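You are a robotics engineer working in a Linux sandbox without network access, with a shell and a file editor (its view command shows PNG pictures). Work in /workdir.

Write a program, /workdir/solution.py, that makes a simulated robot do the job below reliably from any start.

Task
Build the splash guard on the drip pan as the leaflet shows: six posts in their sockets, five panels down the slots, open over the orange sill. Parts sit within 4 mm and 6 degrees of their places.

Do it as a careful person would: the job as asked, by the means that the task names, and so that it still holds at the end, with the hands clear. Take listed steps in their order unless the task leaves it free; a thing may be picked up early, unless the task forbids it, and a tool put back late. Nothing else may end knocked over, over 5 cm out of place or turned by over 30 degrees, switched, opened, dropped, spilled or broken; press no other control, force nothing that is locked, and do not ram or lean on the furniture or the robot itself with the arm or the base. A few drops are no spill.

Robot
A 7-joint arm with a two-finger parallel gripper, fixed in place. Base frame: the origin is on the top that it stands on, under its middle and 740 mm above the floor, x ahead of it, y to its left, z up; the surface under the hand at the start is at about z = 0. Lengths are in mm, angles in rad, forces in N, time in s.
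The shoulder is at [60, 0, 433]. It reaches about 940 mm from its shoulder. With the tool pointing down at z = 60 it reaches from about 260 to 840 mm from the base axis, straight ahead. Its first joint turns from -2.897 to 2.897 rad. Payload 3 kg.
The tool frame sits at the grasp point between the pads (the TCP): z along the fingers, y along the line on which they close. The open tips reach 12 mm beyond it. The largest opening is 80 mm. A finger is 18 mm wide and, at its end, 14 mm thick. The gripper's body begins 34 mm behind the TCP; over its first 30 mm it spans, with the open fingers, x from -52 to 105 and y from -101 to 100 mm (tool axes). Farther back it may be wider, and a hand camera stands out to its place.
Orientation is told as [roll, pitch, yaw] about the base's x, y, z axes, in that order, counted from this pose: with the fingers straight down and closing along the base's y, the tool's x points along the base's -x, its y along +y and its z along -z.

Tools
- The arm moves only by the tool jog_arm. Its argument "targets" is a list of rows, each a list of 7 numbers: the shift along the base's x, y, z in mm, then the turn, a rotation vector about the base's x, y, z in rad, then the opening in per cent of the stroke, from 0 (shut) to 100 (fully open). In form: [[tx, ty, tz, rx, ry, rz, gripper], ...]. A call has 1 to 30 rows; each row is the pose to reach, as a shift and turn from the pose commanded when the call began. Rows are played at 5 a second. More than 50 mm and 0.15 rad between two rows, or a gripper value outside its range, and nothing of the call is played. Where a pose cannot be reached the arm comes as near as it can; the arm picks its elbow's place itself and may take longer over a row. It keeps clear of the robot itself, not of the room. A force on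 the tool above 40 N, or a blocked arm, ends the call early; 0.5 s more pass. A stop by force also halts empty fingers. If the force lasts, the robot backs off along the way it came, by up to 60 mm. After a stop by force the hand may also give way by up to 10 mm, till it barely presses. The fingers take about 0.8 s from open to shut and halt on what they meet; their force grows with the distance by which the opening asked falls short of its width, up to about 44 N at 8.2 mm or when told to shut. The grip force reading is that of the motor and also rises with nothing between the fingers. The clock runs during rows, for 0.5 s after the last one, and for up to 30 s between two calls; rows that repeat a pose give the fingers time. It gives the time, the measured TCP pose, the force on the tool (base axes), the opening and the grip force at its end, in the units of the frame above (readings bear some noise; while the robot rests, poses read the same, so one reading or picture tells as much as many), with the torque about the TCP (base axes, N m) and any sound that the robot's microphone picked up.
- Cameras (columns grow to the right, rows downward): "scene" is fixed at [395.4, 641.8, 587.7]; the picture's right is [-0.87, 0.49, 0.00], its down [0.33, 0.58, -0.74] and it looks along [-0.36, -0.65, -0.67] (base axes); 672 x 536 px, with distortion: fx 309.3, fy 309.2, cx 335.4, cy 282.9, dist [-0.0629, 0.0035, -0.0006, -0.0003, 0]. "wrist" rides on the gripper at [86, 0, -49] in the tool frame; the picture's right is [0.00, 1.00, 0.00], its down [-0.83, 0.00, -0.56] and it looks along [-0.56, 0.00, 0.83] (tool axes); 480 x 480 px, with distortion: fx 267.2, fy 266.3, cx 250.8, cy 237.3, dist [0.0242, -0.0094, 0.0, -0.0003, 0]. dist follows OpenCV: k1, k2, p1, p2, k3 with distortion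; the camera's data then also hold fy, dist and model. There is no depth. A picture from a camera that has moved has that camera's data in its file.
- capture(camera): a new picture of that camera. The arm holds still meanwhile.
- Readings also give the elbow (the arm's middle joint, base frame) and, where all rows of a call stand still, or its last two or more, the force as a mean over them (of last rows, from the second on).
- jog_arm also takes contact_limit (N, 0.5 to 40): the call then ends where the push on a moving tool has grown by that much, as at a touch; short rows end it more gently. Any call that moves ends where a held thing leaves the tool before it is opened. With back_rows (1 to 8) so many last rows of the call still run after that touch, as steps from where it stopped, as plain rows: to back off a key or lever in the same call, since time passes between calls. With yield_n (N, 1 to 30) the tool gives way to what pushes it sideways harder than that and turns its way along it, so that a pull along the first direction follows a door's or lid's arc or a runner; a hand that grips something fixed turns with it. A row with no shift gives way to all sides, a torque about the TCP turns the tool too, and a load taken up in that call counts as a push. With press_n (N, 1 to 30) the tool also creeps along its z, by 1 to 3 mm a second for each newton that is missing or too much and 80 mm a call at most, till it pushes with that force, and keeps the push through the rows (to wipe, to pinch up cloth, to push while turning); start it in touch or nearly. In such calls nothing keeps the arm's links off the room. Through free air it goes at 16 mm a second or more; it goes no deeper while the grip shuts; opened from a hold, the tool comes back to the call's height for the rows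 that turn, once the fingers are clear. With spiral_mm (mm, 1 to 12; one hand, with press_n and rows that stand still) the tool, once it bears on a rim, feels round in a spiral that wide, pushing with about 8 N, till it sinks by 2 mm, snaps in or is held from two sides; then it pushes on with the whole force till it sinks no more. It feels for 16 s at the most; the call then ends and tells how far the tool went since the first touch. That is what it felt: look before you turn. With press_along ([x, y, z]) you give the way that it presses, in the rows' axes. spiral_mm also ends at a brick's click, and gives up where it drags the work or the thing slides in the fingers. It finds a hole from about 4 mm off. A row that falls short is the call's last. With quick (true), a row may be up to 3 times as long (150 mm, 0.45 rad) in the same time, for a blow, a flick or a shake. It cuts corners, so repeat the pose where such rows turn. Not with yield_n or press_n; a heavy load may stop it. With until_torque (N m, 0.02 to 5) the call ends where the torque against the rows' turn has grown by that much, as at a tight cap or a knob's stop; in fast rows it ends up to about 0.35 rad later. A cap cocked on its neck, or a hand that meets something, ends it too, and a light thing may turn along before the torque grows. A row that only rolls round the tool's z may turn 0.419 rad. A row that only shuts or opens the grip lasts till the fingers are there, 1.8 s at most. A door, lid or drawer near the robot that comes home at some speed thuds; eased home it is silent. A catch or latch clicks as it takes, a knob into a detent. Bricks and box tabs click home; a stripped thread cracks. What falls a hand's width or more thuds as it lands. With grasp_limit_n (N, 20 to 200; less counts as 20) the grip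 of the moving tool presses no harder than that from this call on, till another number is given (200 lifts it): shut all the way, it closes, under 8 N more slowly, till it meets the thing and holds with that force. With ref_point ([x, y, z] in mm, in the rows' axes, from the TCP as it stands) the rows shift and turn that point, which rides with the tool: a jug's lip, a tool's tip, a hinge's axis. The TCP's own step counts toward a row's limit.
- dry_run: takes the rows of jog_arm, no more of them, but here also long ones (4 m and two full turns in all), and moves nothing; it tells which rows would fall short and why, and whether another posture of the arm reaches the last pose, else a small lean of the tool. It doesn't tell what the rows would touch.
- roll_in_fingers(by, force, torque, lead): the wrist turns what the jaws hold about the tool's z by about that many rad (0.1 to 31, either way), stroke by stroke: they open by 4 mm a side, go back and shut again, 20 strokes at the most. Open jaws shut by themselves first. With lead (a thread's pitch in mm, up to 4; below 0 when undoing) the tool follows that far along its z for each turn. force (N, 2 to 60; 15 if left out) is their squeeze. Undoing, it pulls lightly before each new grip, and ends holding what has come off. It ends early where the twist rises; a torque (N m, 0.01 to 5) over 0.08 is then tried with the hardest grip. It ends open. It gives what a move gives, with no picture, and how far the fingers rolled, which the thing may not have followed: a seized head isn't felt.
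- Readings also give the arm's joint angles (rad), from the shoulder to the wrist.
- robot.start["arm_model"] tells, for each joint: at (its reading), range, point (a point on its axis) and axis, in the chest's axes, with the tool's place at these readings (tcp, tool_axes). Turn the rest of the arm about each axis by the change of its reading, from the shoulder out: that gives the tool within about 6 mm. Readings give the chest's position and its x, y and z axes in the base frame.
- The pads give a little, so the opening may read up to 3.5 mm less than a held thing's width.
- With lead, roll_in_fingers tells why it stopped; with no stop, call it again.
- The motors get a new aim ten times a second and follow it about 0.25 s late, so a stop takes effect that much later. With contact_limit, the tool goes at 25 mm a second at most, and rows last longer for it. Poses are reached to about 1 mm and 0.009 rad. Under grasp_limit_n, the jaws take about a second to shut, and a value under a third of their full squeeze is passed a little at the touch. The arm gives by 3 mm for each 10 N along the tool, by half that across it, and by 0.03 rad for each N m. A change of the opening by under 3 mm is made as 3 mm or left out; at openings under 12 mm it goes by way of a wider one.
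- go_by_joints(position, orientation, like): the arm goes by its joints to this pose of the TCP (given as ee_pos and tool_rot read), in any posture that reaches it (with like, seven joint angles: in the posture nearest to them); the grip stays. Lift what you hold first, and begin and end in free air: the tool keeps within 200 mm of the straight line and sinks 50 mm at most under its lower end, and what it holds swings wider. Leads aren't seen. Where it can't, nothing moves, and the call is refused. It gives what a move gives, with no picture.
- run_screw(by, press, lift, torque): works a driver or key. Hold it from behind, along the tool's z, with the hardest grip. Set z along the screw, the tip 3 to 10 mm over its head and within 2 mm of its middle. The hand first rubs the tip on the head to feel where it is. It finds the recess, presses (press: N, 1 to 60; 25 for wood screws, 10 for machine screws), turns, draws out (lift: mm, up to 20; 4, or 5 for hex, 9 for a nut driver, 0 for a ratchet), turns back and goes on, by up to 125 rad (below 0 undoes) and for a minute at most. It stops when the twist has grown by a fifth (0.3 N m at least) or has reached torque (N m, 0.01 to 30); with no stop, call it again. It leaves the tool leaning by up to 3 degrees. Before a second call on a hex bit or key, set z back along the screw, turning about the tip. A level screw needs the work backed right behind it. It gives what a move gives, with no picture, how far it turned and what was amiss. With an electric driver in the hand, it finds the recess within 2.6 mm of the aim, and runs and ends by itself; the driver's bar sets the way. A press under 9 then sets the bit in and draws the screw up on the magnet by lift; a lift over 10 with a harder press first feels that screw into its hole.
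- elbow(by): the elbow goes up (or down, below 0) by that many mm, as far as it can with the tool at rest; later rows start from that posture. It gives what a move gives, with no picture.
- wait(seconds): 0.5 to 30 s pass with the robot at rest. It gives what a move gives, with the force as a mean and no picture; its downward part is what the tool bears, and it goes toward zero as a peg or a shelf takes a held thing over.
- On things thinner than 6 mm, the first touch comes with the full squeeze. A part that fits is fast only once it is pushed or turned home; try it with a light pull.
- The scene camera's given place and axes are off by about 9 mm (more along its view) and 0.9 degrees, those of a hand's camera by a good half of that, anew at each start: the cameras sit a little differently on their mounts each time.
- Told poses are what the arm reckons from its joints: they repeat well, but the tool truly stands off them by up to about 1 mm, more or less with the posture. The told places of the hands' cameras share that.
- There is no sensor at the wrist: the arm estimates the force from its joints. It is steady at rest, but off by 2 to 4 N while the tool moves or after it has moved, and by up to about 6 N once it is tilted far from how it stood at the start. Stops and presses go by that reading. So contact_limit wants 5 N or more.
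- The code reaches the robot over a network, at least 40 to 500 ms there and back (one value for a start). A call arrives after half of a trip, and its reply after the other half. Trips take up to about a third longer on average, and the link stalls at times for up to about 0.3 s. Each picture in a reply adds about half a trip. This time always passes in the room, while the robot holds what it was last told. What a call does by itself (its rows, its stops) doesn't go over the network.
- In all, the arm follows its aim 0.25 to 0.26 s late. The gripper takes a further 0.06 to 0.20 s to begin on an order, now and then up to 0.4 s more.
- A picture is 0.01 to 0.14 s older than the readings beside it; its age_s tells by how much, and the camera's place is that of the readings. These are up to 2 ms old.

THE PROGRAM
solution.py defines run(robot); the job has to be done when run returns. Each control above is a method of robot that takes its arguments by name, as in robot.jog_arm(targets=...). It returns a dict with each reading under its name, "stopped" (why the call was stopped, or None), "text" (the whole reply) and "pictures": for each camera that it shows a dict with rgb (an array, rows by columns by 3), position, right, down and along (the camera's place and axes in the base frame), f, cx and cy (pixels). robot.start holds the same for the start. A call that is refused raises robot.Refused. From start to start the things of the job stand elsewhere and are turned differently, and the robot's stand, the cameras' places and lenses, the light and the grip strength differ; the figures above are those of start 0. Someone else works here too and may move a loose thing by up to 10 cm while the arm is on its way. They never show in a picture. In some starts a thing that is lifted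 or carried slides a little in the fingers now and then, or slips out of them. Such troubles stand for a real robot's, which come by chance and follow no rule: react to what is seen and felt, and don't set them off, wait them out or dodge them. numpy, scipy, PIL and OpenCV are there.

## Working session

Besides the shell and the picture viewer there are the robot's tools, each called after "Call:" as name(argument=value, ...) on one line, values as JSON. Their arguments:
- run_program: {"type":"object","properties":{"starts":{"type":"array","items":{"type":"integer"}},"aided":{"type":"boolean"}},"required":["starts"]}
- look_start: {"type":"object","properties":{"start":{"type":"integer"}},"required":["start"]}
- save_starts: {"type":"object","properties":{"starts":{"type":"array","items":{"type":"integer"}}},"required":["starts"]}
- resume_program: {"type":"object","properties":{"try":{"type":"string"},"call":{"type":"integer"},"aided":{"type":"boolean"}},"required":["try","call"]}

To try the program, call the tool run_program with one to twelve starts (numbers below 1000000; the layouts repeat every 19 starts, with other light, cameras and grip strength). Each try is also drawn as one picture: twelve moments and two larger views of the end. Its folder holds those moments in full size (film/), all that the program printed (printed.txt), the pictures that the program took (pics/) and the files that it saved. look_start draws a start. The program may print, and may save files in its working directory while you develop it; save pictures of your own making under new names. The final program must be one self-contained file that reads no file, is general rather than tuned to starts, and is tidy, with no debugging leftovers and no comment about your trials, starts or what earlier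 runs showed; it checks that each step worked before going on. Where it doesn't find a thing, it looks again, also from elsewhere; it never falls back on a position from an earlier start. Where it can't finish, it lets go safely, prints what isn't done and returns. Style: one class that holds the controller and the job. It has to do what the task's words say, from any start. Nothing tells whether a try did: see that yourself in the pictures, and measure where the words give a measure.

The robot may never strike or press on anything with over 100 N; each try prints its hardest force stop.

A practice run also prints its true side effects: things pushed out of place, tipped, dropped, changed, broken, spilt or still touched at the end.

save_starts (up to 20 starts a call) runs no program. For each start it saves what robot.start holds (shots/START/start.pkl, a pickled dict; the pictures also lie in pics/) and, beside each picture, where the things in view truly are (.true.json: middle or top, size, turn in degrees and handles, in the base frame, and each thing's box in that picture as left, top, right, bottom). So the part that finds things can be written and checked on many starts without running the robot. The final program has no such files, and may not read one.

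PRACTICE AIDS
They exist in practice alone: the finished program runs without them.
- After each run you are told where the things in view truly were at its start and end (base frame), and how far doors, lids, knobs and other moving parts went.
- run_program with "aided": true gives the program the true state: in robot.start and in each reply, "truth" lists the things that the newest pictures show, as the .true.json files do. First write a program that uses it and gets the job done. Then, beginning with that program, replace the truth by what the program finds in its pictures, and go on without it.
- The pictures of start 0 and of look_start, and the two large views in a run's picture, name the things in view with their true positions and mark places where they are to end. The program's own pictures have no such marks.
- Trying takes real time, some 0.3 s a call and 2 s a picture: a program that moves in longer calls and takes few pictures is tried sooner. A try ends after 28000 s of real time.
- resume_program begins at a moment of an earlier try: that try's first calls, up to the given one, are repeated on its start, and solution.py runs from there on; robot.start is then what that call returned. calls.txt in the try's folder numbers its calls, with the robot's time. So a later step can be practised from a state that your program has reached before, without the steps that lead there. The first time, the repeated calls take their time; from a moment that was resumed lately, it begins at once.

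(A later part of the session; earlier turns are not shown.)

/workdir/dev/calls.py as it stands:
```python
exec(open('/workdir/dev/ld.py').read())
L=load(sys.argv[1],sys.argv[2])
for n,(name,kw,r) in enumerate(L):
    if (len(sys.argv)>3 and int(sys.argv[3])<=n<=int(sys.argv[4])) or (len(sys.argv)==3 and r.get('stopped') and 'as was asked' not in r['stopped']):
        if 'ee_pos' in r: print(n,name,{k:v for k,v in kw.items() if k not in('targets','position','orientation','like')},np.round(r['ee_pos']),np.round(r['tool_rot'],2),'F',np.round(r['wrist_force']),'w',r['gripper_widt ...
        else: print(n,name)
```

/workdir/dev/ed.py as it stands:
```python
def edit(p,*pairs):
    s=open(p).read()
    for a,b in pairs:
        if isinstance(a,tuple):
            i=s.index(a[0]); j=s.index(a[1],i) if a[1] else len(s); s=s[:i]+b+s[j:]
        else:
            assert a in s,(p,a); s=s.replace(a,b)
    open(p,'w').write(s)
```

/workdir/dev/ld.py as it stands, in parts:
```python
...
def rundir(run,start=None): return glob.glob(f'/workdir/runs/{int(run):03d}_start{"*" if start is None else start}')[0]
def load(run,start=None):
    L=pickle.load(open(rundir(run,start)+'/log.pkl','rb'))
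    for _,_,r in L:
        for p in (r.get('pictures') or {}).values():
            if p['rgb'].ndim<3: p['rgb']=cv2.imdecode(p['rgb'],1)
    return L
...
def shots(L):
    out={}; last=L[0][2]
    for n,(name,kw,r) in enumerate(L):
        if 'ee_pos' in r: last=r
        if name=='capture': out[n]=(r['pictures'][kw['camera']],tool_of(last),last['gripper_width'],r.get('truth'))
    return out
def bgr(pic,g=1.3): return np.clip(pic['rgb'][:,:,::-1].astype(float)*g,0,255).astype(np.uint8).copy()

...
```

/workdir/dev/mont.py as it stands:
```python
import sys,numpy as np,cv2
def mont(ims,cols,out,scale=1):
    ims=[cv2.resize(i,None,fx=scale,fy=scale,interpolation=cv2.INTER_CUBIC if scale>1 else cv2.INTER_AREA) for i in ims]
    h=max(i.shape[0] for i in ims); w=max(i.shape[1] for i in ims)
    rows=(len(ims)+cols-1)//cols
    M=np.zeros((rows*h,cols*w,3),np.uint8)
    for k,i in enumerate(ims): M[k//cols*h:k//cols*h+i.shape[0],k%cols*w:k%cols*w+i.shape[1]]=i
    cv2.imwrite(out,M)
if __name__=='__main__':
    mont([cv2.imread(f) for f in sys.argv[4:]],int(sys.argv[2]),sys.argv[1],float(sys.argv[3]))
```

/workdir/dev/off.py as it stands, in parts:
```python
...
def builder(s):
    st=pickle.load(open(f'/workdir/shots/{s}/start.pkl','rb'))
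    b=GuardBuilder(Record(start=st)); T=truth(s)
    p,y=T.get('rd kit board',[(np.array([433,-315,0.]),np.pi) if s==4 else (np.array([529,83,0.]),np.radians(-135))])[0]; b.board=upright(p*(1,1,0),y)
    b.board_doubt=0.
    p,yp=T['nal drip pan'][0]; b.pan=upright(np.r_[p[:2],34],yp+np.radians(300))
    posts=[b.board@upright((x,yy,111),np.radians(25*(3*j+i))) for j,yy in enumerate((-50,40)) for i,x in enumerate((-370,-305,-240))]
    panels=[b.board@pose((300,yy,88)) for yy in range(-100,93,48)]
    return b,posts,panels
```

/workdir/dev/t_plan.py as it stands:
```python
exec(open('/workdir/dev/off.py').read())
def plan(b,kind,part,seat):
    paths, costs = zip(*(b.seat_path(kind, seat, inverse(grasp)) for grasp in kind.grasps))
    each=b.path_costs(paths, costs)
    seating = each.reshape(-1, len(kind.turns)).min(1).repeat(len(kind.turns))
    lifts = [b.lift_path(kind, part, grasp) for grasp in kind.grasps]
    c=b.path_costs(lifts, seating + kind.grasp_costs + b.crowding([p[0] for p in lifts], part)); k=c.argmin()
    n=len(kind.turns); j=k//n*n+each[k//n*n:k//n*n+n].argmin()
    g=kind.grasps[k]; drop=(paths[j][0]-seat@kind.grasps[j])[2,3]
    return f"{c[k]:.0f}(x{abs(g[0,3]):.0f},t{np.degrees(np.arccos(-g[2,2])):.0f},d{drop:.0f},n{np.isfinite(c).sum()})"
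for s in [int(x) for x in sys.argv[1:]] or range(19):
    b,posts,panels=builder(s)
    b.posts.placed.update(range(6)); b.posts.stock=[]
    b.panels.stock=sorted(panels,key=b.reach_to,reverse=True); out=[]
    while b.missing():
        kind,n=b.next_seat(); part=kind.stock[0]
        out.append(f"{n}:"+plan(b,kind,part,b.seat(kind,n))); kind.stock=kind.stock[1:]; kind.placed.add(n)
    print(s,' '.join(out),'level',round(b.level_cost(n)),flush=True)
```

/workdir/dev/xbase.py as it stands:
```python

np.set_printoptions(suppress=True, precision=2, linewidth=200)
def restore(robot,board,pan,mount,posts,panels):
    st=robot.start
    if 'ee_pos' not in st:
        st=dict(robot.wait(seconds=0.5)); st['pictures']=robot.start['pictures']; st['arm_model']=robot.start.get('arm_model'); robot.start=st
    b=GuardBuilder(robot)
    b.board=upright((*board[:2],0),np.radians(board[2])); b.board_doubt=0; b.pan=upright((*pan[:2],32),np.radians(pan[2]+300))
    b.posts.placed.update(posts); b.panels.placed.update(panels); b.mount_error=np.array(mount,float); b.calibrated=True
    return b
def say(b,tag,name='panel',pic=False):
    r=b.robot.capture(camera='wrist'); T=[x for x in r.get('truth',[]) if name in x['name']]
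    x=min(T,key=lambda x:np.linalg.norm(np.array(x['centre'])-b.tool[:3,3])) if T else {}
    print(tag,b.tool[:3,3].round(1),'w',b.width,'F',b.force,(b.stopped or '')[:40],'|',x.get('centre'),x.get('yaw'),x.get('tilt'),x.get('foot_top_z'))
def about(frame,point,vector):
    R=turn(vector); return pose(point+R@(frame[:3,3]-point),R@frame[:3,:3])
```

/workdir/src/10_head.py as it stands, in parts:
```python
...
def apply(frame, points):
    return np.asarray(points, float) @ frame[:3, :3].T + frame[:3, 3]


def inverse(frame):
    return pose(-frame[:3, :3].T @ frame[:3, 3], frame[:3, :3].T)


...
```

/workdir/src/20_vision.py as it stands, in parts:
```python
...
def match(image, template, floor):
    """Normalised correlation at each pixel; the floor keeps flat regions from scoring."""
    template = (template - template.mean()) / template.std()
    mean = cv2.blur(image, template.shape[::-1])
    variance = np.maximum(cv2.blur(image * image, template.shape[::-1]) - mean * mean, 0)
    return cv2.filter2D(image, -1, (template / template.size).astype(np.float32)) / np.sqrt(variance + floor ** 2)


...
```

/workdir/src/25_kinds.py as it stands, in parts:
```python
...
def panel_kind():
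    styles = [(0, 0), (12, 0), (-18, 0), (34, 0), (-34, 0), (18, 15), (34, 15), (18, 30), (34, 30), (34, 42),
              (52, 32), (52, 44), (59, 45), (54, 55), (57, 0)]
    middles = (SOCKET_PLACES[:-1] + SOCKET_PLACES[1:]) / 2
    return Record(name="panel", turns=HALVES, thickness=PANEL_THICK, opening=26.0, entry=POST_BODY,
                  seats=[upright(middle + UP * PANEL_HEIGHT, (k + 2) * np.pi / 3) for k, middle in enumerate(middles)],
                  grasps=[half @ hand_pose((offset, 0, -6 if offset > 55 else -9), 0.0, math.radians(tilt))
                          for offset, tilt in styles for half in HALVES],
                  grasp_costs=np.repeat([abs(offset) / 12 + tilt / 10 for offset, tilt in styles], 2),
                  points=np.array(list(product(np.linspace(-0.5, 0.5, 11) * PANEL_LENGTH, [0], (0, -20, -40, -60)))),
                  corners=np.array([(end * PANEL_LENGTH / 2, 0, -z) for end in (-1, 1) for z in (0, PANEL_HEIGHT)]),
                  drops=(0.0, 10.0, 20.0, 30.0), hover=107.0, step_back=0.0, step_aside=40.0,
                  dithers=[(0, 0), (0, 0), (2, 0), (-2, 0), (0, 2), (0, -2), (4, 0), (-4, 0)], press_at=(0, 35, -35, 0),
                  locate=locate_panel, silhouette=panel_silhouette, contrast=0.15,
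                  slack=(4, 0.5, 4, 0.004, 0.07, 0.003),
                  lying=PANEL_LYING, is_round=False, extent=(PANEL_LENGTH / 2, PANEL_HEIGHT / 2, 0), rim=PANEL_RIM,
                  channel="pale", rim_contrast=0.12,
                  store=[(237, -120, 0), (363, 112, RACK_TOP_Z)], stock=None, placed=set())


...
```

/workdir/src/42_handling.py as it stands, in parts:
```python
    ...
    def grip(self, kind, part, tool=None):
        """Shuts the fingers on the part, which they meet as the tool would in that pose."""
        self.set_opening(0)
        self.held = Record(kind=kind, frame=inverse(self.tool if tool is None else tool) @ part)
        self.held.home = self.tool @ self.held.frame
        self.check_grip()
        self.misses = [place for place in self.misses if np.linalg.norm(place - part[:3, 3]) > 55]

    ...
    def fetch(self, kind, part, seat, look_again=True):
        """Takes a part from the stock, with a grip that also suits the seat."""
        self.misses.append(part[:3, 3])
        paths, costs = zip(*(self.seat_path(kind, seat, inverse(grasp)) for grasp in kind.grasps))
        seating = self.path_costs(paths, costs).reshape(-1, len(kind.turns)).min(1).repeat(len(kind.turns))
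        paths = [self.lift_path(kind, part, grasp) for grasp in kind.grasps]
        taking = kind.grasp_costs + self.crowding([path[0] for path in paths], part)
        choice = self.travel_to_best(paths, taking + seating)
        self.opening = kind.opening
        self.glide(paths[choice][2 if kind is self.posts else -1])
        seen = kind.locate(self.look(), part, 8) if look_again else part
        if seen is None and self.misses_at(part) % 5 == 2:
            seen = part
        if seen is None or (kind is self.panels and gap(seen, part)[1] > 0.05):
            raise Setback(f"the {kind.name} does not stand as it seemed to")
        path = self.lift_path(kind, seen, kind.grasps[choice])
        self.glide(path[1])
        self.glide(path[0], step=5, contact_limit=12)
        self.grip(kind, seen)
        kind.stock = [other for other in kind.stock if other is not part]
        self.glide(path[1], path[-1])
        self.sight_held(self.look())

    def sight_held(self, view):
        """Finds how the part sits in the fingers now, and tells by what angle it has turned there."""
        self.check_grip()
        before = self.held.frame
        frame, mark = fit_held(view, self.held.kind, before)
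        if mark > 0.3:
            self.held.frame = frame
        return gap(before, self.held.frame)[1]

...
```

```bash
cd /workdir && sed -i 's/Record(start=st))/Record(start=st,Refused=KeyError))/' dev/off.py && (python3 dev/t_plan.py > /tmp/plan.txt 2>&1 &) ; ls runs/058*; ls runs/058*/pics | head -80 | tr '\n' ' '; grep -v '^  #' runs/058*/printed.txt | head -70 | cut -c1-220; cat dev/ld.py; cat dev/footer.py
```

```text
calls.txt
film
film.png
log.pkl
notes.pkl
pics
printed.txt
solution.py
1048_wrist.json 1048_wrist.png 1050_wrist.json 1050_wrist.png 1052_wrist.json 1052_wrist.png 1054_wrist.json 1054_wrist.png 1056_wrist.json 1056_wrist.png 1058_wrist.json 1058_wrist.png 1060_wrist.json 1060_wrist.png 1062_wrist.json 1062_wrist.png 1064_wrist.json 1064_wrist.png 1066_wrist.json 1066_wrist.png 1068_wrist.json 1068_wrist.png 1070_wrist.json 1070_wrist.png 1073_wrist.json 1073_wrist.png 1076_wrist.json 1076_wrist.png 1078_wrist.json 1078_wrist.png 1080_wrist.json 1080_wrist.png 1082_wrist.json 1082_wrist.png 1084_wrist.json 1084_wrist.png 1086_wrist.json 1086_wrist.png 1088_wrist.json 1088_wrist.png 1090_wrist.json 1090_wrist.png 1092_wrist.json 1092_wrist.png 1096_wrist.json 1096_wrist.png 1098_wrist.json 1098_wrist.png 1100_wrist.json 1100_wrist.png 1104_wrist.json 1104_wrist.png 1106_wrist.json 1106_wrist.png 1108_wrist.json 1108_wrist.png 1110_wrist.json 1110_wrist.png 1112_wrist.json 1112_wrist.png 1116_wrist.json 1116_wrist.png 1123_wrist.json 1123_wrist.png 1125_wrist.json 1125_wrist.png 1129_wrist.json 1129_wrist.png 1131_wrist.json 1131_wrist.png 1135_wrist.json 1135_wrist.png 1137_wrist.json 1137_wrist.png 1139_wrist.json 1139_wrist.png 1141_wrist.json 1141_wrist.png 1143_wrist.json 1143_wrist.png find_pan@3 [0.0, 1.8, 0.0] [0.0, 0.0, -0.1]
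inspect@3 {0, 1, 2, 3, 4, 5} {0, 3, 4}
survey_rack@8 []
search_fallen@16 n=3 ([364.1, -174.4, 59.7], [-48.2, -0.0, -134.9]) mark 0.99 truth ([366.0, -176.0, 58.0], 39, -135.0)
search_fallen@22 n=3 ([364.4, -173.4, 60.0], [-47.0, -0.1, -135.5]) mark 0.96 truth ([366.0, -176.0, 58.0], 39, -135.0)
shove@27 w=0.0
fit_held@35 top [0.1, -0.2, 3.2] low [-4.1, -0.1, 3.1] share 0.30 tilt -0 x 57
fit_held@39 top [0.9, 0.1, -4.8] low [2.4, 0.1, -4.9] share 0.34 tilt -0 x 57
sight_corners@39 0:[-0.9, -1.6] 1:[-0.6, -1.1]
insert@43 OUT
fit_held@45 top [0.4, 0.0, 1.1] low [-1.3, 0.0, 1.1] share 0.31 tilt -1 x 58
sight_corners@45 0:[0.4, -0.7] 1:[0.1, -0.2]
insert@50 OUT
fit_held@52 top [0.2, 0.1, -0.4] low [1.0, 0.0, -0.4] share 0.30 tilt 0 x 58
sight_corners@52 0:[0.1, -0.1] 1:[-0.1, 0.3]
insert@55 proud 38.4
lower@63 press -1.9
Setback: the panel is not seen in its seat.
find_pan@74 [-14.4, 8.5, 0.0] [0.0, 0.0, 7.1]
inspect@80 {0, 1, 2, 3, 4, 5} {0, 3, 4}
survey_rack@85 []
search_fallen@91 n=3 ([367.1, -152.8, 31.4], [1.3, 0.1, -135.6]) mark 1.00 truth ([367.0, -153.0, 30.0], 90, -135.0)
search_fallen@97 n=3 ([367.6, -152.3, 31.0], [0.8, -1.0, -134.8]) mark 1.00 truth ([367.0, -153.0, 30.0], 90, -135.0)
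sight_corners@100 2:[-1.0, -0.9] 3:[-0.7, -1.1]
Setback: the panel is not in the fingers.
find_pan@112 [1.2, 1.3, 0.0] [0.0, 0.0, -0.3]
inspect@112 {0, 1, 2, 3, 4, 5} {0, 3, 4}
survey_rack@118 []
search_fallen@124 n=3 ([331.2, -118.3, 31.5], [-1.0, -1.8, -134.5]) mark 1.00 truth ([331.0, -119.0, 30.0], 90, -135.0)
search_fallen@130 n=3 ([331.1, -118.7, 31.4], [-0.6, -0.6, -134.7]) mark 1.00 truth ([331.0, -119.0, 30.0], 90, -135.0)
sight_corners@132 2:[-1.6, -1.6] 3:[-1.1, -1.9]
fit_held@143 top [1.5, 0.4, -2.2] low [1.3, 0.4, -2.5] share 0.71 tilt -33 x -0
pinch@143 w=79.2
fit_held@149 top [0.0, 0.1, -0.1] low [-0.0, 0.1, 0.0] share 0.76 tilt 154 x 1
insert@151 proud 41.7
lower@160 press 1.6
Setback: the panel is not seen in its seat.
find_pan@171 [-6.3, 4.4, 0.0] [0.0, 0.0, -0.2]
inspect@177 {0, 1, 2, 3, 4, 5} {0, 2, 3, 4}
survey_rack@182 []
search_fallen@190 n=3 ([238.8, -6.9, 35.9], [-52.5, 8.1, 51.1]) mark 0.46 truth ([459.0, 283.0, 94.0], 90, 128.0)
search_fallen@195 n=3 ([224.6, 59.9, 19.0], [-15.7, -8.0, -133.6]) mark 0.22 truth ([459.0, 283.0, 94.0], 90, 128.0)
search_fallen@204 n=3 ([291.7, -121.3, 19.9], [-8.8, 1.1, -46.2]) mark 0.32 truth ([459.0, 283.0, 94.0], 90, 128.0)
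search_fallen@211 n=3 ([355.4, 99.0, 42.9], [66.6, -5.9, 113.6]) mark 0.55 truth ([459.0, 283.0, 94.0], 90, 128.0)
search_fallen@218 n=3 ([412.7, 149.8, 9.0], [-7.3, 7.7, 132.4]) mark 0.33 truth ([459.0, 283.0, 94.0], 90, 128.0)
search_fallen@224 n=3 ([597.6, 207.7, 48.9], [84.2, -3.4, -64.2]) mark 0.54 truth ([459.0, 283.0, 94.0], 90, 128.0)
search_fallen@230 n=3 ([538.9, 175.6, 62.3], [7.5, -23.7, 147.2]) mark 0.32 truth ([459.0, 283.0, 94.0], 90, 128.0)
search_fallen@239 n=3 ([656.1, 24.1, 68.3], [63.5, -29.8, 59.1]) mark 0.50 truth ([459.0, 283.0, 94.0], 90, 128.0)
search_fallen@245 n=3 ([722.8, 60.8, 50.8], [-69.7, -5.5, -137.0]) mark 0.48 truth ([459.0, 283.0, 94.0], 90, 128.0)
search_fallen@251 n=3 ([649.6, -5.2, 60.7], [-8.2, -65.8, 143.7]) mark 0.52 truth ([459.0, 283.0, 94.0], 90, 128.0)
search_fallen@257 n=3 ([594.6, -63.4, 59.2], [68.7, -25.5, 53.8]) mark 0.51 truth ([459.0, 283.0, 94.0], 90, 128.0)
search_fallen@263 n=3 ([615.2, -48.2, 63.4], [73.4, -26.0, 52.1]) mark 0.56 truth ([459.0, 283.0, 94.0], 90, 128.0)
search_fallen@269 n=3 ([631.2, -32.5, 74.7], [86.2, -35.7, 45.0]) mark 0.44 truth ([459.0, 283.0, 94.0], 90, 128.0)
search_fallen@277 n=3 ([349.7, -179.6, 20.4], [-6.7, 3.2, -44.3]) mark 0.27 truth ([459.0, 283.0, 94.0], 90, 128.0)
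Setback: a panel is not to be found.
find_pan@281 [0.3, -0.7, 0.0] [0.0, 0.0, -0.2]
inspect@281 {0, 1, 2, 3, 4, 5} {0, 2, 3, 4}
survey_rack@287 []
search_fallen@296 n=3 ([278.2, -110.3, 23.6], [-2.7, -0.9, 135.1]) mark 0.31 truth ([459.0, 283.0, 94.0], 90, 128.0)
search_fallen@306 n=3 ([292.6, -122.4, 22.0], [5.4, 1.2, 132.2]) mark 0.38 truth ([459.0, 283.0, 94.0], 90, 128.0)
search_fallen@313 n=3 ([490.4, 229.1, 16.1], [13.9, -6.0, -161.5]) mark 0.34 truth ([459.0, 283.0, 94.0], 90, 128.0)
search_fallen@319 n=3 ([538.4, 312.9, 56.3], [-78.4, -7.5, 36.4]) mark 0.37 truth ([459.0, 283.0, 94.0], 90, 128.0)
search_fallen@328 n=3 ([695.5, 272.0, 30.2], [3.5, -1.2, -45.9]) mark 0.28 truth ([459.0, 283.0, 94.0], 90, 128.0)
search_fallen@334 n=3 ([586.8, -62.9, 59.5], [-4.0, -61.5, 152.5]) mark 0.51 truth ([459.0, 283.0, 94.0], 90, 128.0)
search_fallen@340 n=3 ([643.4, -60.4, 52.4], [66.3, -6.7, -147.8]) mark 0.36 truth ([459.0, 283.0, 94.0], 90, 128.0)
search_fallen@348 n=3 ([446.2, -241.7, 66.6], [-6.2, 38.9, 22.6]) mark 0.46 truth ([459.0, 283.0, 94.0], 90, 128.0)
search_fallen@356 n=3 ([372.9, -165.3, 45.8], [-13.9, -35.2, 56.7]) mark 0.25 truth ([459.0, 283.0, 94.0], 90, 128.0)
Setback: a panel is not to be found.
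find_pan@360 [-0.5, 1.2, 0.0] [0.0, 0.0, 0.1]
inspect@366 {0, 1, 2, 3, 4, 5} {0, 2, 3, 4}
import pickle,sys,glob
sys.path.insert(0,'/workdir/dev')
from mont import mont
exec(''.join(open(f).read() for f in sorted(glob.glob('/workdir/src/[12]*.py'))))
np.set_printoptions(suppress=True,precision=2,linewidth=200)
def tool_of(r): return pose(r["ee_pos"], Rotation.from_euler("xyz", r["tool_rot"]).as_matrix() @ DOWNWARD)
def rundir(run,start=None): return glob.glob(f'/workdir/runs/{int(run):03d}_start{"*" if start is None else start}')[0]
def load(run,start=None):
    L=pickle.load(open(rundir(run,start)+'/log.pkl','rb'))
    for _,_,r in L:
        for p in (r.get('pictures') or {}).values():
            if p['rgb'].ndim<3: p['rgb']=cv2.imdecode(p['rgb'],1)
    return L
def mount_of(run,start=None):
    l=[l for l in open(rundir(run,start)+'/printed.txt') if l.startswith('mount')][0]
    return np.array(eval(l[l.index('['):l.index(']')+1]))
def shots(L):
    out={}; last=L[0][2]
    for n,(name,kw,r) in enumerate(L):
        if 'ee_pos' in r: last=r
        if name=='capture': out[n]=(r['pictures'][kw['camera']],tool_of(last),last['gripper_width'],r.get('truth'))
    return out
def bgr(pic,g=1.3): return np.clip(pic['rgb'][:,:,::-1].astype(float)*g,0,255).astype(np.uint8).copy()

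def mnt(L): return inverse(tool_of(L[0][2]))@camera_frame(L[0][2]['pictures']['wrist'])
def calib(run,start):
    """mount error and pan by the present fit_mount, on the run's first four wrist views after the start"""
    L=load(run,start); S=shots(L); l=[l for l in open(rundir(run,start)+'/printed.txt') if l.startswith('mount')][0]
    w=l[l.index(']')+1:].replace('[','').replace(']','').split(); pan=upright([float(x) for x in w[:3]],np.radians(float(w[3])))
    n0=[n for n in S if n+6 in S and n+2 in S and n+4 in S and abs(L[n-1][2]['joint angles'][0]-L[n+5][2]['joint angles'][0])<0.3][0]
    return fit_mount([make_view(S[n][0],mnt(L)) for n in range(n0,n0+7,2)],pan)


import pickle as _pk, time as _tm, traceback as _tb
class _Spy:
    def __init__(s, robot):
        s._r = robot; s.start = robot.start; s.Refused = robot.Refused; s._log = [('start', {}, dict(robot.start))]; s._n = 0; s._notes = []
    def __getattr__(s, name):
        def f(**kw):
            try: r = getattr(s._r, name)(**kw)
            except s.Refused as e:
                print(f'  #REFUSED {name} {np.round(kw.get("like",[]),2)} {e}'); raise
            s._n += 1; s._log.append((name, kw, dict(r)))
            if 'ee_pos' in r:
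                x = ''
                if name == 'go_by_joints': x = f" dq={np.abs(np.array(kw['like'])-r['joint angles']).max():.2f}"
                odd = [l for l in r['text'].split('\n') if any(w in l for w in ('leant', 'sound', 'heard', 'short', 'slid', 'left'))]
                print(f"  #{s._n} {name[:3]} t={r['time']} p={r['ee_pos']} F={r['wrist_force']} w={r['gripper_width']} q={np.round(r['joint angles'],2).tolist()}{x} {(r['stopped'] or '')[:60]}")
                if name == 'elbow': print('ELBOW', s._n, kw)
                if odd: print('ODD', s._n, odd)
            else:
                print(f"  #{s._n} {name} {r['text'] if name!='capture' else kw}")
                if r.get('would fall short'): print('DRY', s._n, r['text'][:150])
            return r
        return f
def _trace(spy):
    G = GuardBuilder
    def wrap(owner, name, say):
        get, put = (globals().get, globals().__setitem__) if owner is None else (lambda n: getattr(owner, n, None), lambda n, v: setattr(owner, n, v))
        old = get(name)
        if old is None: return
        def new(*a, **k):
            before = {x: getattr(a[0], x) for x in ('pan', 'board')} if owner else None
            r = old(*a, **k)
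            try:
                t = say(r, before, *a, **k)
                if t: print(f'{name}@{spy._n}', t)
            except Exception: print(_tb.format_exc())
            return r
        put(name, new)
    r1 = lambda x: np.round(np.asarray(x, float), 1).tolist()
    def rel(a, b):
        d = inverse(a) @ b; return f'{r1(d[:3,3])} {r1(np.degrees(turn_vector(d[:3,:3])))}'
    def held(r, _, view, kind, h):
        spy._notes.append(('held', spy._n, h, r[0])); low = np.array([0, 0, -90.])
        return f'top {r1(r[0][:3,3]-h[:3,3])} low {r1(apply(r[0],low)-apply(h,low))} share {r[1]:.2f} tilt {np.degrees(np.arctan2(h[0,2],-h[2,2])):.0f} x {h[0,3]:.0f}'
    def loc(r, _, view, frame, half):
        if __import__('sys')._getframe(2).f_code.co_name in ('fetch', 'install'): return 'NONE' if r is None else rel(frame, r)
    wrap(None, 'fit_held', held)
    wrap(None, 'locate_post', loc); wrap(None, 'locate_panel', loc)
    wrap(G, 'calibrate', lambda r, b, s: print('mount', s.mount_error.round(4).tolist(), s.pan[:3,3].round(2), np.degrees(yaw_of(s.pan))))
    wrap(G, 'sight_corners', lambda r, b, s, *a: ' '.join(f'{k}:{r1((p-apply(s.pan,SOCKET_PLACES[k]))[:2])}' for k, p in r.items()) or 'none')
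    wrap(G, 'find_pan', lambda r, b, s, *a: rel(b['pan'], s.pan))
    for n in ('survey_holder', 'survey_rack'): wrap(G, n, lambda r, b, s, *a: str([r1((inverse(s.board) @ f)[:2,3]) for f in r]))
    wrap(G, 'lower', lambda r, b, s, *a: f'press {r-OVERSHOOT:.1f}' if a[1:]==(14,) else ''); wrap(G, 'insert', lambda r, b, s, *a: 'OUT' if r is None else f'proud {r:.1f}'); wrap(G, 'put_back', lambda *a: 'done'); wrap(G, 'inspect', lambda r, b, s: f'{s.posts.placed} {s.panels.placed}')
    def done(r, b, s, number):
        return f'== {"panel" if s.panels.placed else "post"} {number}'
    def truth(name):
        T = [x for _, _, r in spy._log[-12:] for x in r.get('truth') or [] if name in x['name'] and 3 < x['tilt'] < 177]
        return T and (T[-1]['centre'], T[-1]['tilt'], T[-1]['yaw'])
    wrap(None, 'search_fallen', lambda r, b, views, kind, *a: f"n={len(views)} {r[0] is not None and (r1(r[0][:3,3]), r1(np.degrees(Rotation.from_matrix(r[0][:3,:3]).as_euler('xyz'))))} mark {r[1]:.2f} truth {truth(kind.name)}")
    for n in ('pinch', 'stand_up', 'drag', 'shove', 'set_down', 'deepen'): wrap(G, n, lambda r, b, s, *a: f'w={s.width}')
    wrap(G, 'install', done)
_run = run
def run(robot):
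    np.set_printoptions(suppress=True, precision=3, linewidth=200)
    spy = _Spy(robot); _trace(spy); t = _tm.process_time()
    try: _run(spy)
    except Exception: print(_tb.format_exc())
    finally:
        for i, (_n, _k, _r) in enumerate(spy._log):
            for _p in (_r.get('pictures') or {}).values() if i else ():
                _p['rgb'] = cv2.imencode('.jpg', _p['rgb'], [cv2.IMWRITE_JPEG_QUALITY, 98, cv2.IMWRITE_JPEG_SAMPLING_FACTOR, cv2.IMWRITE_JPEG_SAMPLING_FACTOR_444])[1]
        _pk.dump(spy._log, open('log.pkl', 'wb')); _pk.dump(spy._notes, open('notes.pkl', 'wb'))
    print('cpu', round(_tm.process_time() - t)); print(' ' * 3000)
```

```bash
cd /workdir && cat dev/mont.py; cat > /tmp/a.py <<'E'
exec(open('/workdir/dev/ld.py').read())
L=load(58,127); S=shots(L)
ims=[]
for n in (35,39,45,52):
    p,tool,w,T=S[n]
    for x in T or []:
        if 'panel' in x['name'] and x['centre'][2]>100:
            print(n,x['name'],x['centre'],x['tilt'],x['yaw'], apply(inverse(tool),x['centre']))
    ims.append(bgr(p))
N=pickle.load(open(rundir(58,127)+'/notes.pkl','rb'))
for k,n,h,r in N[:4]: print(n,apply(h,(0,0,-40)),apply(r,(0,0,-40)))
cv2.imwrite('/tmp/m.png',np.vstack([np.hstack(ims[:2]),np.hstack(ims[2:])]))
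E
python3 /tmp/a.py; python3 dev/calls.py 58 127 28 66 | cut -c1-200
```

```text
import sys,numpy as np,cv2
def mont(ims,cols,out,scale=1):
    ims=[cv2.resize(i,None,fx=scale,fy=scale,interpolation=cv2.INTER_CUBIC if scale>1 else cv2.INTER_AREA) for i in ims]
    h=max(i.shape[0] for i in ims); w=max(i.shape[1] for i in ims)
    rows=(len(ims)+cols-1)//cols
    M=np.zeros((rows*h,cols*w,3),np.uint8)
    for k,i in enumerate(ims): M[k//cols*h:k//cols*h+i.shape[0],k%cols*w:k%cols*w+i.shape[1]]=i
    cv2.imwrite(out,M)
if __name__=='__main__':
    mont([cv2.imread(f) for f in sys.argv[4:]],int(sys.argv[2]),sys.argv[1],float(sys.argv[3]))
35 guard panel [344.0, -156.0, 176.0] 0 -135.0 [56.85 -0.02 33.99]
39 guard panel [521.0, 314.0, 178.0] 1 -8.0 [56.43  0.17 35.22]
45 guard panel [520.0, 312.0, 173.0] 1 -8.0 [57.72 -0.22 34.7 ]
52 guard panel [511.0, 313.0, 192.0] 18 -8.0 [65.47  0.24 17.32]
35 [56.87 -2.83 34.36] [55.1  -2.99 37.49]
39 [56.87 -2.83 34.36] [58.42 -2.74 29.51]
45 [58.42 -2.74 29.51] [58.08 -2.72 30.61]
52 [58.08 -2.72 30.61] [58.63 -2.68 30.22]
28 go_by_joints {} [ 304. -196.  210.] [-0.   -0.   -2.36] F [ 1. -1. -0.] w 0.0 elb [194. 164. 682.] None
29 dry_run
30 jog_arm {} [ 304. -196.  210.] [-0.    0.   -2.36] F [ 1. -1.  0.] w 26.1 elb [195. 164. 682.] None
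31 jog_arm {} [ 303. -196.  112.] [-0.    0.   -2.36] F [ 1. -0.  1.] w 26.1 elb [286. 116. 638.] None
32 jog_arm {'contact_limit': 12} [ 304. -196.   82.] [-0.    0.   -2.36] F [-0.  1. -1.] w 26.1 elb [310. 115. 609.] None
33 jog_arm {} [ 305. -198.   82.] [ 0.01 -0.   -2.36] F [ 4. -5. -1.] w 2.3 elb [310. 116. 609.] None
34 jog_arm {} [ 304. -196.  210.] [-0.   -0.   -2.35] F [-0. -1. -0.] w 3.1 elb [188. 150. 693.] None
35 capture
36 go_by_joints {} [577. 306. 225.] [ 0.01 -0.   -0.14] F [-0. -1. -3.] w 2.3 elb [184. 197. 662.] None
37 dry_run
38 jog_arm {} [577. 305. 214.] [ 0.01 -0.   -0.14] F [ 0.  0. -0.] w 2.3 elb [188. 201. 657.] None
39 capture
40 jog_arm {} [571. 265. 195.] [ 0.01 -0.02 -0.15] F [ 0.  0. -1.] w 2.3 elb [193. 193. 661.] None
41 jog_arm {'contact_limit': 8} [571. 265. 192.] [ 0.01 -0.01 -0.15] F [1. 0. 1.] w 2.3 elb [196. 192. 660.] stopped in row 3: the force on the tool changed by as much a
42 jog_arm {'contact_limit': 8} [572. 264. 192.] [ 0.02 -0.01 -0.14] F [-0. -1.  0.] w 2.3 elb [196. 191. 660.] stopped in row 2: the force on the tool changed by as much a
43 jog_arm {} [570. 264. 202.] [ 0.   -0.03 -0.14] F [-0. -0. -2.] w 2.3 elb [189. 190. 665.] None
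44 jog_arm {} [576. 304. 209.] [ 0.01 -0.03 -0.15] F [ 0.  0. -1.] w 2.3 elb [189. 199. 658.] None
45 capture
46 jog_arm {} [570. 264. 194.] [ 0.01 -0.01 -0.15] F [ 0. -1. -2.] w 2.3 elb [196. 188. 663.] None
47 jog_arm {'contact_limit': 8} [571. 264. 186.] [ 0.   -0.   -0.15] F [ 1. -2. -2.] w 2.3 elb [198. 194. 656.] stopped in row 4: the force on the tool changed by as much a
48 jog_arm {'contact_limit': 8} [571. 264. 177.] [ 0.01 -0.   -0.14] F [-1. -0. -1.] w 2.3 elb [203. 196. 652.] stopped in row 5: the force on the tool changed by as much a
49 jog_arm {'contact_limit': 8} [572. 265. 160.] [ 0.    0.   -0.15] F [ 2.  0. -0.] w 2.3 elb [209. 202. 642.] stopped in row 7: the force on the tool changed by as much a
50 jog_arm {} [570. 264. 202.] [ 0.01 -0.01 -0.15] F [ 0. -0. -1.] w 2.3 elb [193. 185. 667.] None
51 jog_arm {} [576. 303. 210.] [ 0.01 -0.01 -0.14] F [-0. -1. -1.] w 2.3 elb [192. 195. 659.] None
52 capture
53 jog_arm {} [569. 264. 195.] [ 0.01 -0.02 -0.14] F [-0. -1. -1.] w 2.3 elb [194. 188. 664.] None
54 jog_arm {'contact_limit': 8} [569. 264. 142.] [ 0.01  0.   -0.14] F [0. 0. 2.] w 2.3 elb [218. 203. 634.] stopped in row 17: the force on the tool changed by as much 
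55 jog_arm {'contact_limit': 8} [569. 265. 141.] [ 0.02  0.   -0.14] F [ 2. -2.  2.] w 2.3 elb [219. 202. 635.] stopped in row 3: the force on the tool changed by as much a
56 jog_arm {} [570. 264. 142.] [ 0.01 -0.01 -0.15] F [ 2. -0.  2.] w 22.2 elb [217. 203. 635.] None
57 jog_arm {} [568. 264. 220.] [ 0.01 -0.02 -0.15] F [ 1. -0. -1.] w 22.2 elb [187. 175. 678.] None
58 jog_arm {} [568. 264. 219.] [ 0.01 -0.02 -0.15] F [ 1. -0. -1.] w 0.0 elb [187. 175. 678.] None
59 go_by_joints {} [513. 271. 233.] [ 0.   -0.   -0.15] F [-0. -2.  0.] w 0.0 elb [163. 140. 709.] None
60 dry_run
61 jog_arm {} [514. 271. 207.] [ 0.    0.   -0.15] F [ 1. -0. -2.] w 0.0 elb [173. 155. 697.] None
62 jog_arm {'contact_limit': 14} [515. 270. 151.] [ 0.   -0.   -0.15] F [2. 0. 3.] w 0.0 elb [199. 180. 668.] stopped in row 17: the force on the tool changed by as much 
63 jog_arm {'contact_limit': 14} [515. 270. 120.] [ 0.    0.01 -0.14] F [ 3. -0.  3.] w 0.0 elb [214. 190. 649.] None
64 jog_arm {} [512. 270. 231.] [ 0.    0.   -0.14] F [ 1. -0. -2.] w 0.0 elb [167. 135. 710.] None
65 capture
66 go_by_joints {} [527. 280. 253.] [-0.    0.    0.64] F [ 1. -1. -2.] w 0.0 elb [195.  86. 718.] None
```

View /tmp/m.png

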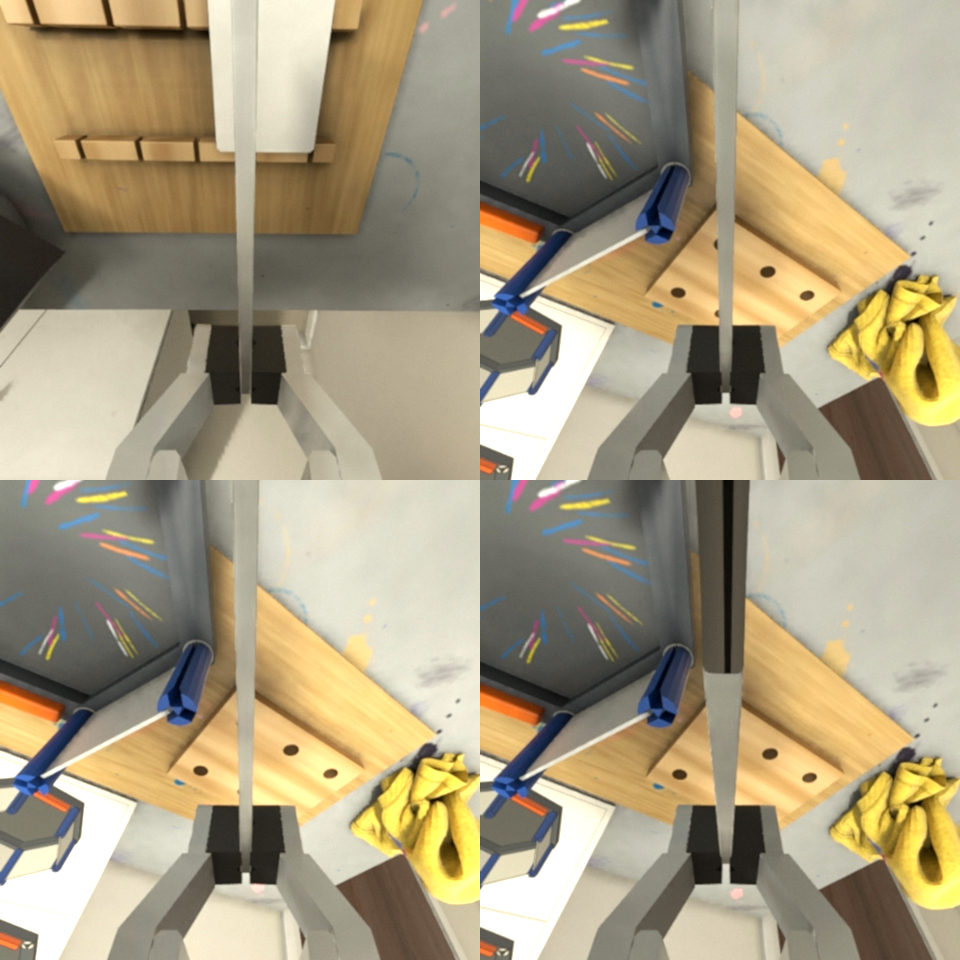

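```bash
cd /workdir && cat > /tmp/b.py <<'E'
import glob,re,collections,numpy as np
D=collections.defaultdict(list)
for f in glob.glob('/workdir/runs/0[345]*/printed.txt'):
    if int(f.split('/')[3][:3])<35: continue
    kind='post'
    for l in open(f):
        if l.startswith('survey_rack'): kind='panel'
        if l.startswith('survey_holder'): kind='post'
        m=re.match(r'fit_held.*share (\S+) tilt (\S+) x (\S+)',l)
        if m: D[kind,int(round(int(m[2])/10)*10),int(round(int(m[3])/10)*10)].append(float(m[1]))
for k in sorted(D): print(k,len(D[k]),np.percentile(D[k],[0,5,50]).round(2))
E
python3 /tmp/b.py; cat /tmp/plan.txt | cut -c1-250
```

```text
('panel', -180, 0) 1 [0.76 0.76 0.76]
('panel', -140, 0) 1 [0.7 0.7 0.7]
('panel', -130, 0) 1 [0.78 0.78 0.78]
('panel', -30, 0) 4 [0.64 0.65 0.72]
('panel', -20, 0) 3 [0.65 0.65 0.68]
('panel', -10, 0) 2 [0.65 0.65 0.66]
('panel', 0, -30) 6 [0.63 0.63 0.65]
('panel', 0, -20) 10 [0.51 0.53 0.64]
('panel', 0, 0) 242 [0.28 0.49 0.62]
('panel', 0, 10) 27 [0.49 0.51 0.62]
('panel', 0, 30) 1 [0.77 0.77 0.77]
('panel', 0, 40) 1 [0.85 0.85 0.85]
('panel', 0, 60) 4 [0.3 0.3 0.3]
('panel', 10, 0) 1 [0.7 0.7 0.7]
('panel', 10, 30) 3 [0.71 0.71 0.72]
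('panel', 10, 40) 2 [0.72 0.72 0.72]
('panel', 20, 30) 4 [0.59 0.6  0.74]
('panel', 20, 40) 19 [0.63 0.64 0.73]
('panel', 30, 30) 4 [0.7  0.71 0.77]
('panel', 40, 30) 10 [0.71 0.71 0.82]
('panel', 40, 40) 2 [0.65 0.66 0.7 ]
('panel', 40, 50) 3 [0.67 0.67 0.68]
('panel', 50, 40) 1 [0.64 0.64 0.64]
('panel', 60, -20) 1 [0.75 0.75 0.75]
('panel', 150, 0) 2 [0.73 0.73 0.74]
('post', 0, 0) 297 [0.42 0.5  0.59]
('post', 10, 0) 93 [0.35 0.46 0.59]
('post', 20, 0) 70 [0.42 0.44 0.59]
('post', 20, 10) 1 [0.57 0.57 0.57]
('post', 30, 10) 24 [0.39 0.4  0.52]
('post', 40, 10) 12 [0.47 0.48 0.5 ]
0 0:3(x0,t0,d0,n28) 4:5(x0,t0,d0,n26) 3:10(x0,t0,d0,n25) 1:6(x0,t0,d0,n19) 2:8(x0,t0,d0,n17) level 10
1 0:4(x0,t0,d0,n28) 4:10(x12,t0,d0,n27) 3:17(x12,t0,d0,n25) 2:8(x0,t0,d0,n16) 1:8(x0,t0,d0,n16) level 11
```

```bash
cd /workdir && cat > /tmp/e.py <<'E'
exec(open('/workdir/dev/ed.py').read())
edit('/workdir/src/25_kinds.py',("(54, 55), (57, 0)]","(54, 55), (-57, 0)]"))
edit('/workdir/src/42_handling.py',("self.grip(kind, seen)\n","self.grip(kind, seen, path[0])\n"),("if mark > 0.3:","if mark > 0.33:"))
E
python3 /tmp/e.py; pkill -f t_plan.py; python3 dev/mk.py 56 127 214
```

```text
DROPS=[]
STOP=99
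RESUME=((529.0, 83.0, -135.0),(497.0, 154.0, 52.0),[0.4105, 3.9765, 7.2816, 0.0046, 0.0065, -0.0058],[5, 0, 4, 1, 3, 2],[4, 0, 3])
```

Call:
resume_program(try="056_start127", call=214, aided=true)

```text
start 127: the program ran to its end; ended at 562 s after 104 calls; force stops 0; side effects: none; picture: runs/059_start127/film.png
truly, at the start (base frame, mm): hexagonal drip pan middle [497.0, 153.0, 27.0], turned 52.0 degrees; slotted corner post middle [755.0, 380.0, 60.0], turned -135.0 degrees; slotted corner post middle [709.0, 335.0, 60.0], turned -110.0 degrees; slotted corner post middle [663.0, 289.0, 60.0], turned -85.0 degrees; slotted corner post middle [819.0, 317.0, 60.0], turned -60.0 degrees; slotted corner post middle [773.0, 271.0, 60.0], turned -35.0 degrees; slotted corner post middle [727.0, 225.0, 60.0], turned -10.0 degrees; guard panel middle [246.0, -58.0, 48.0], turned -135.0 degrees; guard panel middle [280.0, -92.0, 48.0], turned -135.0 degrees; guard panel middle [314.0, -126.0, 48.0], turned -135.0 degrees; guard panel middle [348.0, -160.0, 48.0], turned -135.0 degrees; guard panel middle [382.0, -194.0, 48.0], turned -135.0 degrees; splash guard kit board middle [529.0, 83.0, 14.0], turned -135.0 degrees
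truly, at the end (base frame, mm): hexagonal drip pan middle [491.0, 159.0, 27.0], turned 52.0 degrees; slotted corner post middle [357.0, 178.0, 66.0], turned 52.0 degrees; slotted corner post middle [408.0, 53.0, 66.0], turned -128.0 degrees; slotted corner post middle [541.0, 34.0, 66.0], turned 172.0 degrees; slotted corner post middle [441.0, 285.0, 66.0], turned -128.0 degrees; slotted corner post middle [575.0, 265.0, 66.0], turned -68.0 degrees; slotted corner post middle [625.0, 140.0, 66.0], turned -8.0 degrees; guard panel middle [383.0, 114.0, 72.0], turned -68.0 degrees; guard panel middle [600.0, 202.0, 72.0], turned -68.0 degrees; guard panel middle [475.0, 43.0, 72.0], turned -8.0 degrees; guard panel middle [509.0, 275.0, 72.0], turned -8.0 degrees; guard panel middle [400.0, 232.0, 72.0], turned 52.0 degrees; splash guard kit board middle [528.0, 84.0, 14.0], turned -135.0 degrees; splash guard leaflet middle [718.0, -106.0, 133.0], turned -135.0 degrees
```

```bash
cd /workdir && grep -v '^  #' runs/059*/printed.txt | head -50 | cut -c1-200; python3 dev/mk.py 56 138 220
```

```text
find_pan@3 [0.0, 1.8, 0.0] [0.0, 0.0, -0.1]
inspect@3 {0, 1, 2, 3, 4, 5} {0, 3, 4}
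survey_rack@8 []
search_fallen@16 n=3 ([364.2, -174.6, 60.9], [-46.8, -0.1, -135.0]) mark 0.99 truth ([366.0, -176.0, 58.0], 39, -135.0)
search_fallen@22 n=3 ([364.8, -173.4, 59.9], [46.8, 0.5, 44.9]) mark 0.95 truth ([366.0, -176.0, 58.0], 39, -135.0)
shove@27 w=0.0
fit_held@35 top [0.3, 0.3, -0.3] low [0.1, 0.3, -0.3] share 0.72 tilt 0 x -57
fit_held@39 top [0.2, 0.1, -0.1] low [0.1, 0.1, -0.1] share 0.62 tilt 0 x -57
sight_corners@39 1:[-0.4, -1.4] 3:[-2.0, -1.5]
insert@41 proud 27.6
lower@48 press 2.0
install@50 == panel 1
survey_rack@55 []
search_fallen@61 n=3 ([365.8, -151.6, 30.7], [0.6, 0.7, -135.5]) mark 1.00 truth ([366.0, -152.0, 30.0], 90, -135.0)
search_fallen@67 n=3 ([366.1, -151.1, 30.7], [0.1, 0.6, 44.9]) mark 1.00 truth ([366.0, -152.0, 30.0], 90, -135.0)
sight_corners@69 0:[-0.8, -0.1] 2:[-0.1, 0.3] 3:[-0.3, 0.3] 5:[-0.8, 0.1]
fit_held@79 top [1.3, 0.4, -2.8] low [1.1, 0.4, -2.6] share 0.75 tilt -40 x -0
pinch@79 w=79.2
fit_held@85 top [-0.1, -0.2, 0.1] low [-0.0, -0.2, -0.1] share 0.70 tilt 48 x 1
insert@87 proud 40.9
lower@96 press 2.1
install@102 == panel 2
find_pan@104 [-5.3, 4.8, 0.0] [0.0, 0.0, 0.1]
inspect@104 {0, 1, 2, 3, 4, 5} {0, 1, 2, 3, 4}
The splash guard is built.
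cpu 32
                                                                                                                                                                                                        
DROPS=[]
STOP=99
RESUME=((333.0, -315.0, -180.0),(336.0, -185.0, 97.0),[2.7124, 8.7563, 1.8393, 0.0063, -0.0063, 0.0013],[4, 3, 5, 2, 0, 1],[3, 4, 2])
```

Call:
resume_program(try="056_start138", call=220, aided=true)

```text
start 138: the program ran to its end; ended at 984 s after 269 calls; force stops 0; side effects: none; picture: runs/060_start138/film.png
truly, at the start (base frame, mm): hexagonal drip pan middle [335.0, -185.0, 27.0], turned 97.0 degrees; slotted corner post middle [703.0, -265.0, 60.0], turned 180.0 degrees; slotted corner post middle [638.0, -265.0, 60.0], turned -155.0 degrees; slotted corner post middle [573.0, -265.0, 60.0], turned -130.0 degrees; slotted corner post middle [703.0, -355.0, 60.0], turned -105.0 degrees; slotted corner post middle [638.0, -355.0, 60.0], turned -80.0 degrees; slotted corner post middle [573.0, -355.0, 60.0], turned -55.0 degrees; guard panel middle [33.0, -215.0, 48.0], turned 180.0 degrees; guard panel middle [33.0, -263.0, 48.0], turned 180.0 degrees; guard panel middle [33.0, -311.0, 48.0], turned 180.0 degrees; guard panel middle [33.0, -359.0, 48.0], turned 180.0 degrees; guard panel middle [33.0, -407.0, 48.0], turned 180.0 degrees; splash guard leaflet middle [333.0, -583.0, 133.0], turned 180.0 degrees; splash guard kit board middle [333.0, -315.0, 14.0], turned 180.0 degrees
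truly, at the end (base frame, mm): hexagonal drip pan middle [336.0, -185.0, 27.0], turned 97.0 degrees; slotted corner post middle [444.0, -103.0, 66.0], turned 157.0 degrees; slotted corner post middle [460.0, -237.0, 66.0], turned -143.0 degrees; slotted corner post middle [353.0, -318.0, 66.0], turned 157.0 degrees; slotted corner post middle [320.0, -51.0, 66.0], turned 97.0 degrees; slotted corner post middle [212.0, -132.0, 66.0], turned 37.0 degrees; slotted corner post middle [228.0, -266.0, 66.0], turned 97.0 degrees; guard panel middle [220.0, -200.0, 72.0], turned -83.0 degrees; guard panel middle [407.0, -277.0, 72.0], turned -143.0 degrees; guard panel middle [291.0, -292.0, 72.0], turned 157.0 degrees; guard panel middle [37.0, -349.0, 71.0], turned 1.0 degrees; guard panel middle [10.0, -367.0, 30.0], turned 179.0 degrees; splash guard leaflet middle [333.0, -583.0, 133.0], turned 180.0 degrees; splash guard kit board middle [333.0, -314.0, 14.0], turned 180.0 degrees
```

```bash
cd /workdir && grep -v '^  #' runs/060*/printed.txt | head -60 | cut -c1-200; python3 dev/calls.py 60 138 22 42 | cut -c1-180
```

```text
find_pan@3 [1.4, 0.2, 0.0] [0.0, 0.0, 0.0]
inspect@3 {0, 1, 2, 3, 4, 5} {2, 3, 4}
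survey_rack@11 [[340.2, -91.2]]
locate_panel@15 NONE
Setback: the panel does not stand as it seemed to.
find_pan@18 [-0.5, -0.6, 0.0] [0.0, 0.0, -0.2]
inspect@18 {0, 1, 2, 3, 4, 5} {2, 3, 4}
survey_rack@22 [[338.0, -90.7]]
locate_panel@26 NONE
Setback: the panel is not in the fingers.
find_pan@35 [0.4, 0.6, 0.0] [0.0, 0.0, 0.0]
inspect@35 {0, 1, 2, 3, 4, 5} {2, 3, 4}
survey_rack@37 [[301.3, 40.7], [338.0, -91.3]]
locate_panel@42 [0.0, 2.6, -0.0] [-0.0, 0.0, -0.1]
Setback: stopped in row 7: the force on the tool changed by as much as was asked; the commanded pose now lies on the row's line, as far along as the tool got.
find_pan@52 [-1.0, -0.5, 0.0] [0.0, 0.0, 0.1]
inspect@54 {0, 1, 2, 3, 4, 5} {2, 3, 4}
survey_rack@61 [[338.0, -91.6]]
search_fallen@70 n=3 ([33.7, -381.7, 60.0], [47.7, 0.6, 0.2]) mark 0.99 truth ([34.0, -383.0, 58.0], 39, -180.0)
search_fallen@76 n=3 ([32.8, -380.1, 61.4], [47.0, 0.5, -0.3]) mark 0.97 truth ([34.0, -383.0, 58.0], 39, -180.0)
shove@81 w=0.0
fit_held@90 top [0.6, 0.0, -1.9] low [0.2, 0.2, -2.3] share 0.65 tilt 45 x 46
Setback: the panel does not come to rest.
find_pan@100 [0.8, 0.7, 0.0] [0.0, 0.0, 0.1]
inspect@100 {0, 1, 2, 3, 4, 5} {2, 3, 4}
Setback: the panel does not come to rest.
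find_pan@111 [0.4, 0.0, 0.0] [0.0, 0.0, -0.1]
inspect@111 {0, 1, 2, 3, 4, 5} {2, 3, 4}
Setback: the panel does not come to rest.
find_pan@122 [-0.1, -0.2, 0.0] [0.0, 0.0, 0.1]
inspect@124 {0, 1, 2, 3, 4, 5} {2, 3, 4}
Setback: the panel does not come to rest.
find_pan@141 [-0.3, -0.4, 0.0] [0.0, 0.0, -0.0]
inspect@141 {0, 1, 2, 3, 4, 5} {2, 3, 4}
Setback: the panel does not come to rest.
find_pan@152 [0.3, 0.8, 0.0] [0.0, 0.0, -0.1]
inspect@154 {0, 1, 2, 3, 4, 5} {2, 3, 4}
Setback: the panel does not come to rest.
find_pan@165 [-0.1, -0.6, 0.0] [0.0, 0.0, 0.2]
inspect@165 {0, 1, 2, 3, 4, 5} {2, 3, 4}
Setback: the panel does not come to rest.
find_pan@176 [0.0, 0.0, 0.0] [0.0, 0.0, -0.1]
inspect@176 {0, 1, 2, 3, 4, 5} {2, 3, 4}
Setback: the panel does not come to rest.
find_pan@187 [11.0, 14.0, 0.0] [0.0, 0.0, 8.7]
inspect@246 {2} set()
Setback: the panel does not come to rest.
Setback: the panel does not come to rest.
Not done: not in place: post 1, post 2, post 4, post 5, post 6, panel 1, panel 2, panel 3, panel 4, panel 5.
cpu 41
                                                                                                                                                                                                        
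22 capture
23 go_by_joints {} [  19. -297.  207.] [ 0.    0.26 -0.01] F [ 0. -0. -2.] w 30.0 elb [332.  21. 612.] None
24 dry_run
25 jog_arm {} [  19. -297.  207.] [ 0.    0.26 -0.01] F [ 1.  0. -2.] w 26.0 elb [332.  21. 612.] None
26 capture
27 jog_arm {} [  29. -224.  109.] [ 0.    0.26 -0.01] F [ 1.  1. -1.] w 26.0 elb [352.   1. 580.] None
28 jog_arm {'contact_limit': 12} [  29. -225.   79.] [ 0.    0.26 -0.01] F [ 0.  0. -1.] w 26.0 elb [367. -10. 544.] None
29 jog_arm {} [  29. -225.   79.] [ 0.    0.26 -0.01] F [ 0.  0. -1.] w 0.0 elb [367. -10. 544.] None
30 jog_arm {} [  30. -225.  215.] [ 0.    0.26 -0.01] F [ 0.  0. -1.] w 0.0 elb [  69. -106.  742.] None
31 go_by_joints {} [ 248. -372.  283.] [-0.45  0.17  1.06] F [ 4. -0.  2.] w 0.0 elb [119.  -4. 754.] None
32 go_by_joints {} [ 359. -223.  323.] [-0.  -0.   2.1] F [3. 2. 1.] w 0.0 elb [112. 123. 731.] None
33 capture
34 go_by_joints {} [ 315. -223.  323.] [ 0.   -0.    1.04] F [ 1. -1.  1.] w 0.0 elb [156. 201. 672.] None
35 capture
36 go_by_joints {} [  33. -335.  269.] [-0.   -0.    1.57] F [ 1. -0.  2.] w 0.0 elb [117.  21. 754.] None
37 capture
38 go_by_joints {} [ 100. -376.  238.] [ 0.2  -0.11  2.04] F [ 1.  1. -2.] w 0.0 elb [ 48. -59. 754.] None
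39 go_by_joints {} [  66. -356.  207.] [ 0.    0.73 -0.  ] F [ 0. -3. -2.] w 0.0 elb [245. -47. 698.] None
40 dry_run
41 jog_arm {} [  66. -356.  207.] [ 0.    0.73 -0.  ] F [ 0. -3. -2.] w 26.0 elb [245. -47. 698.] None
42 capture
```

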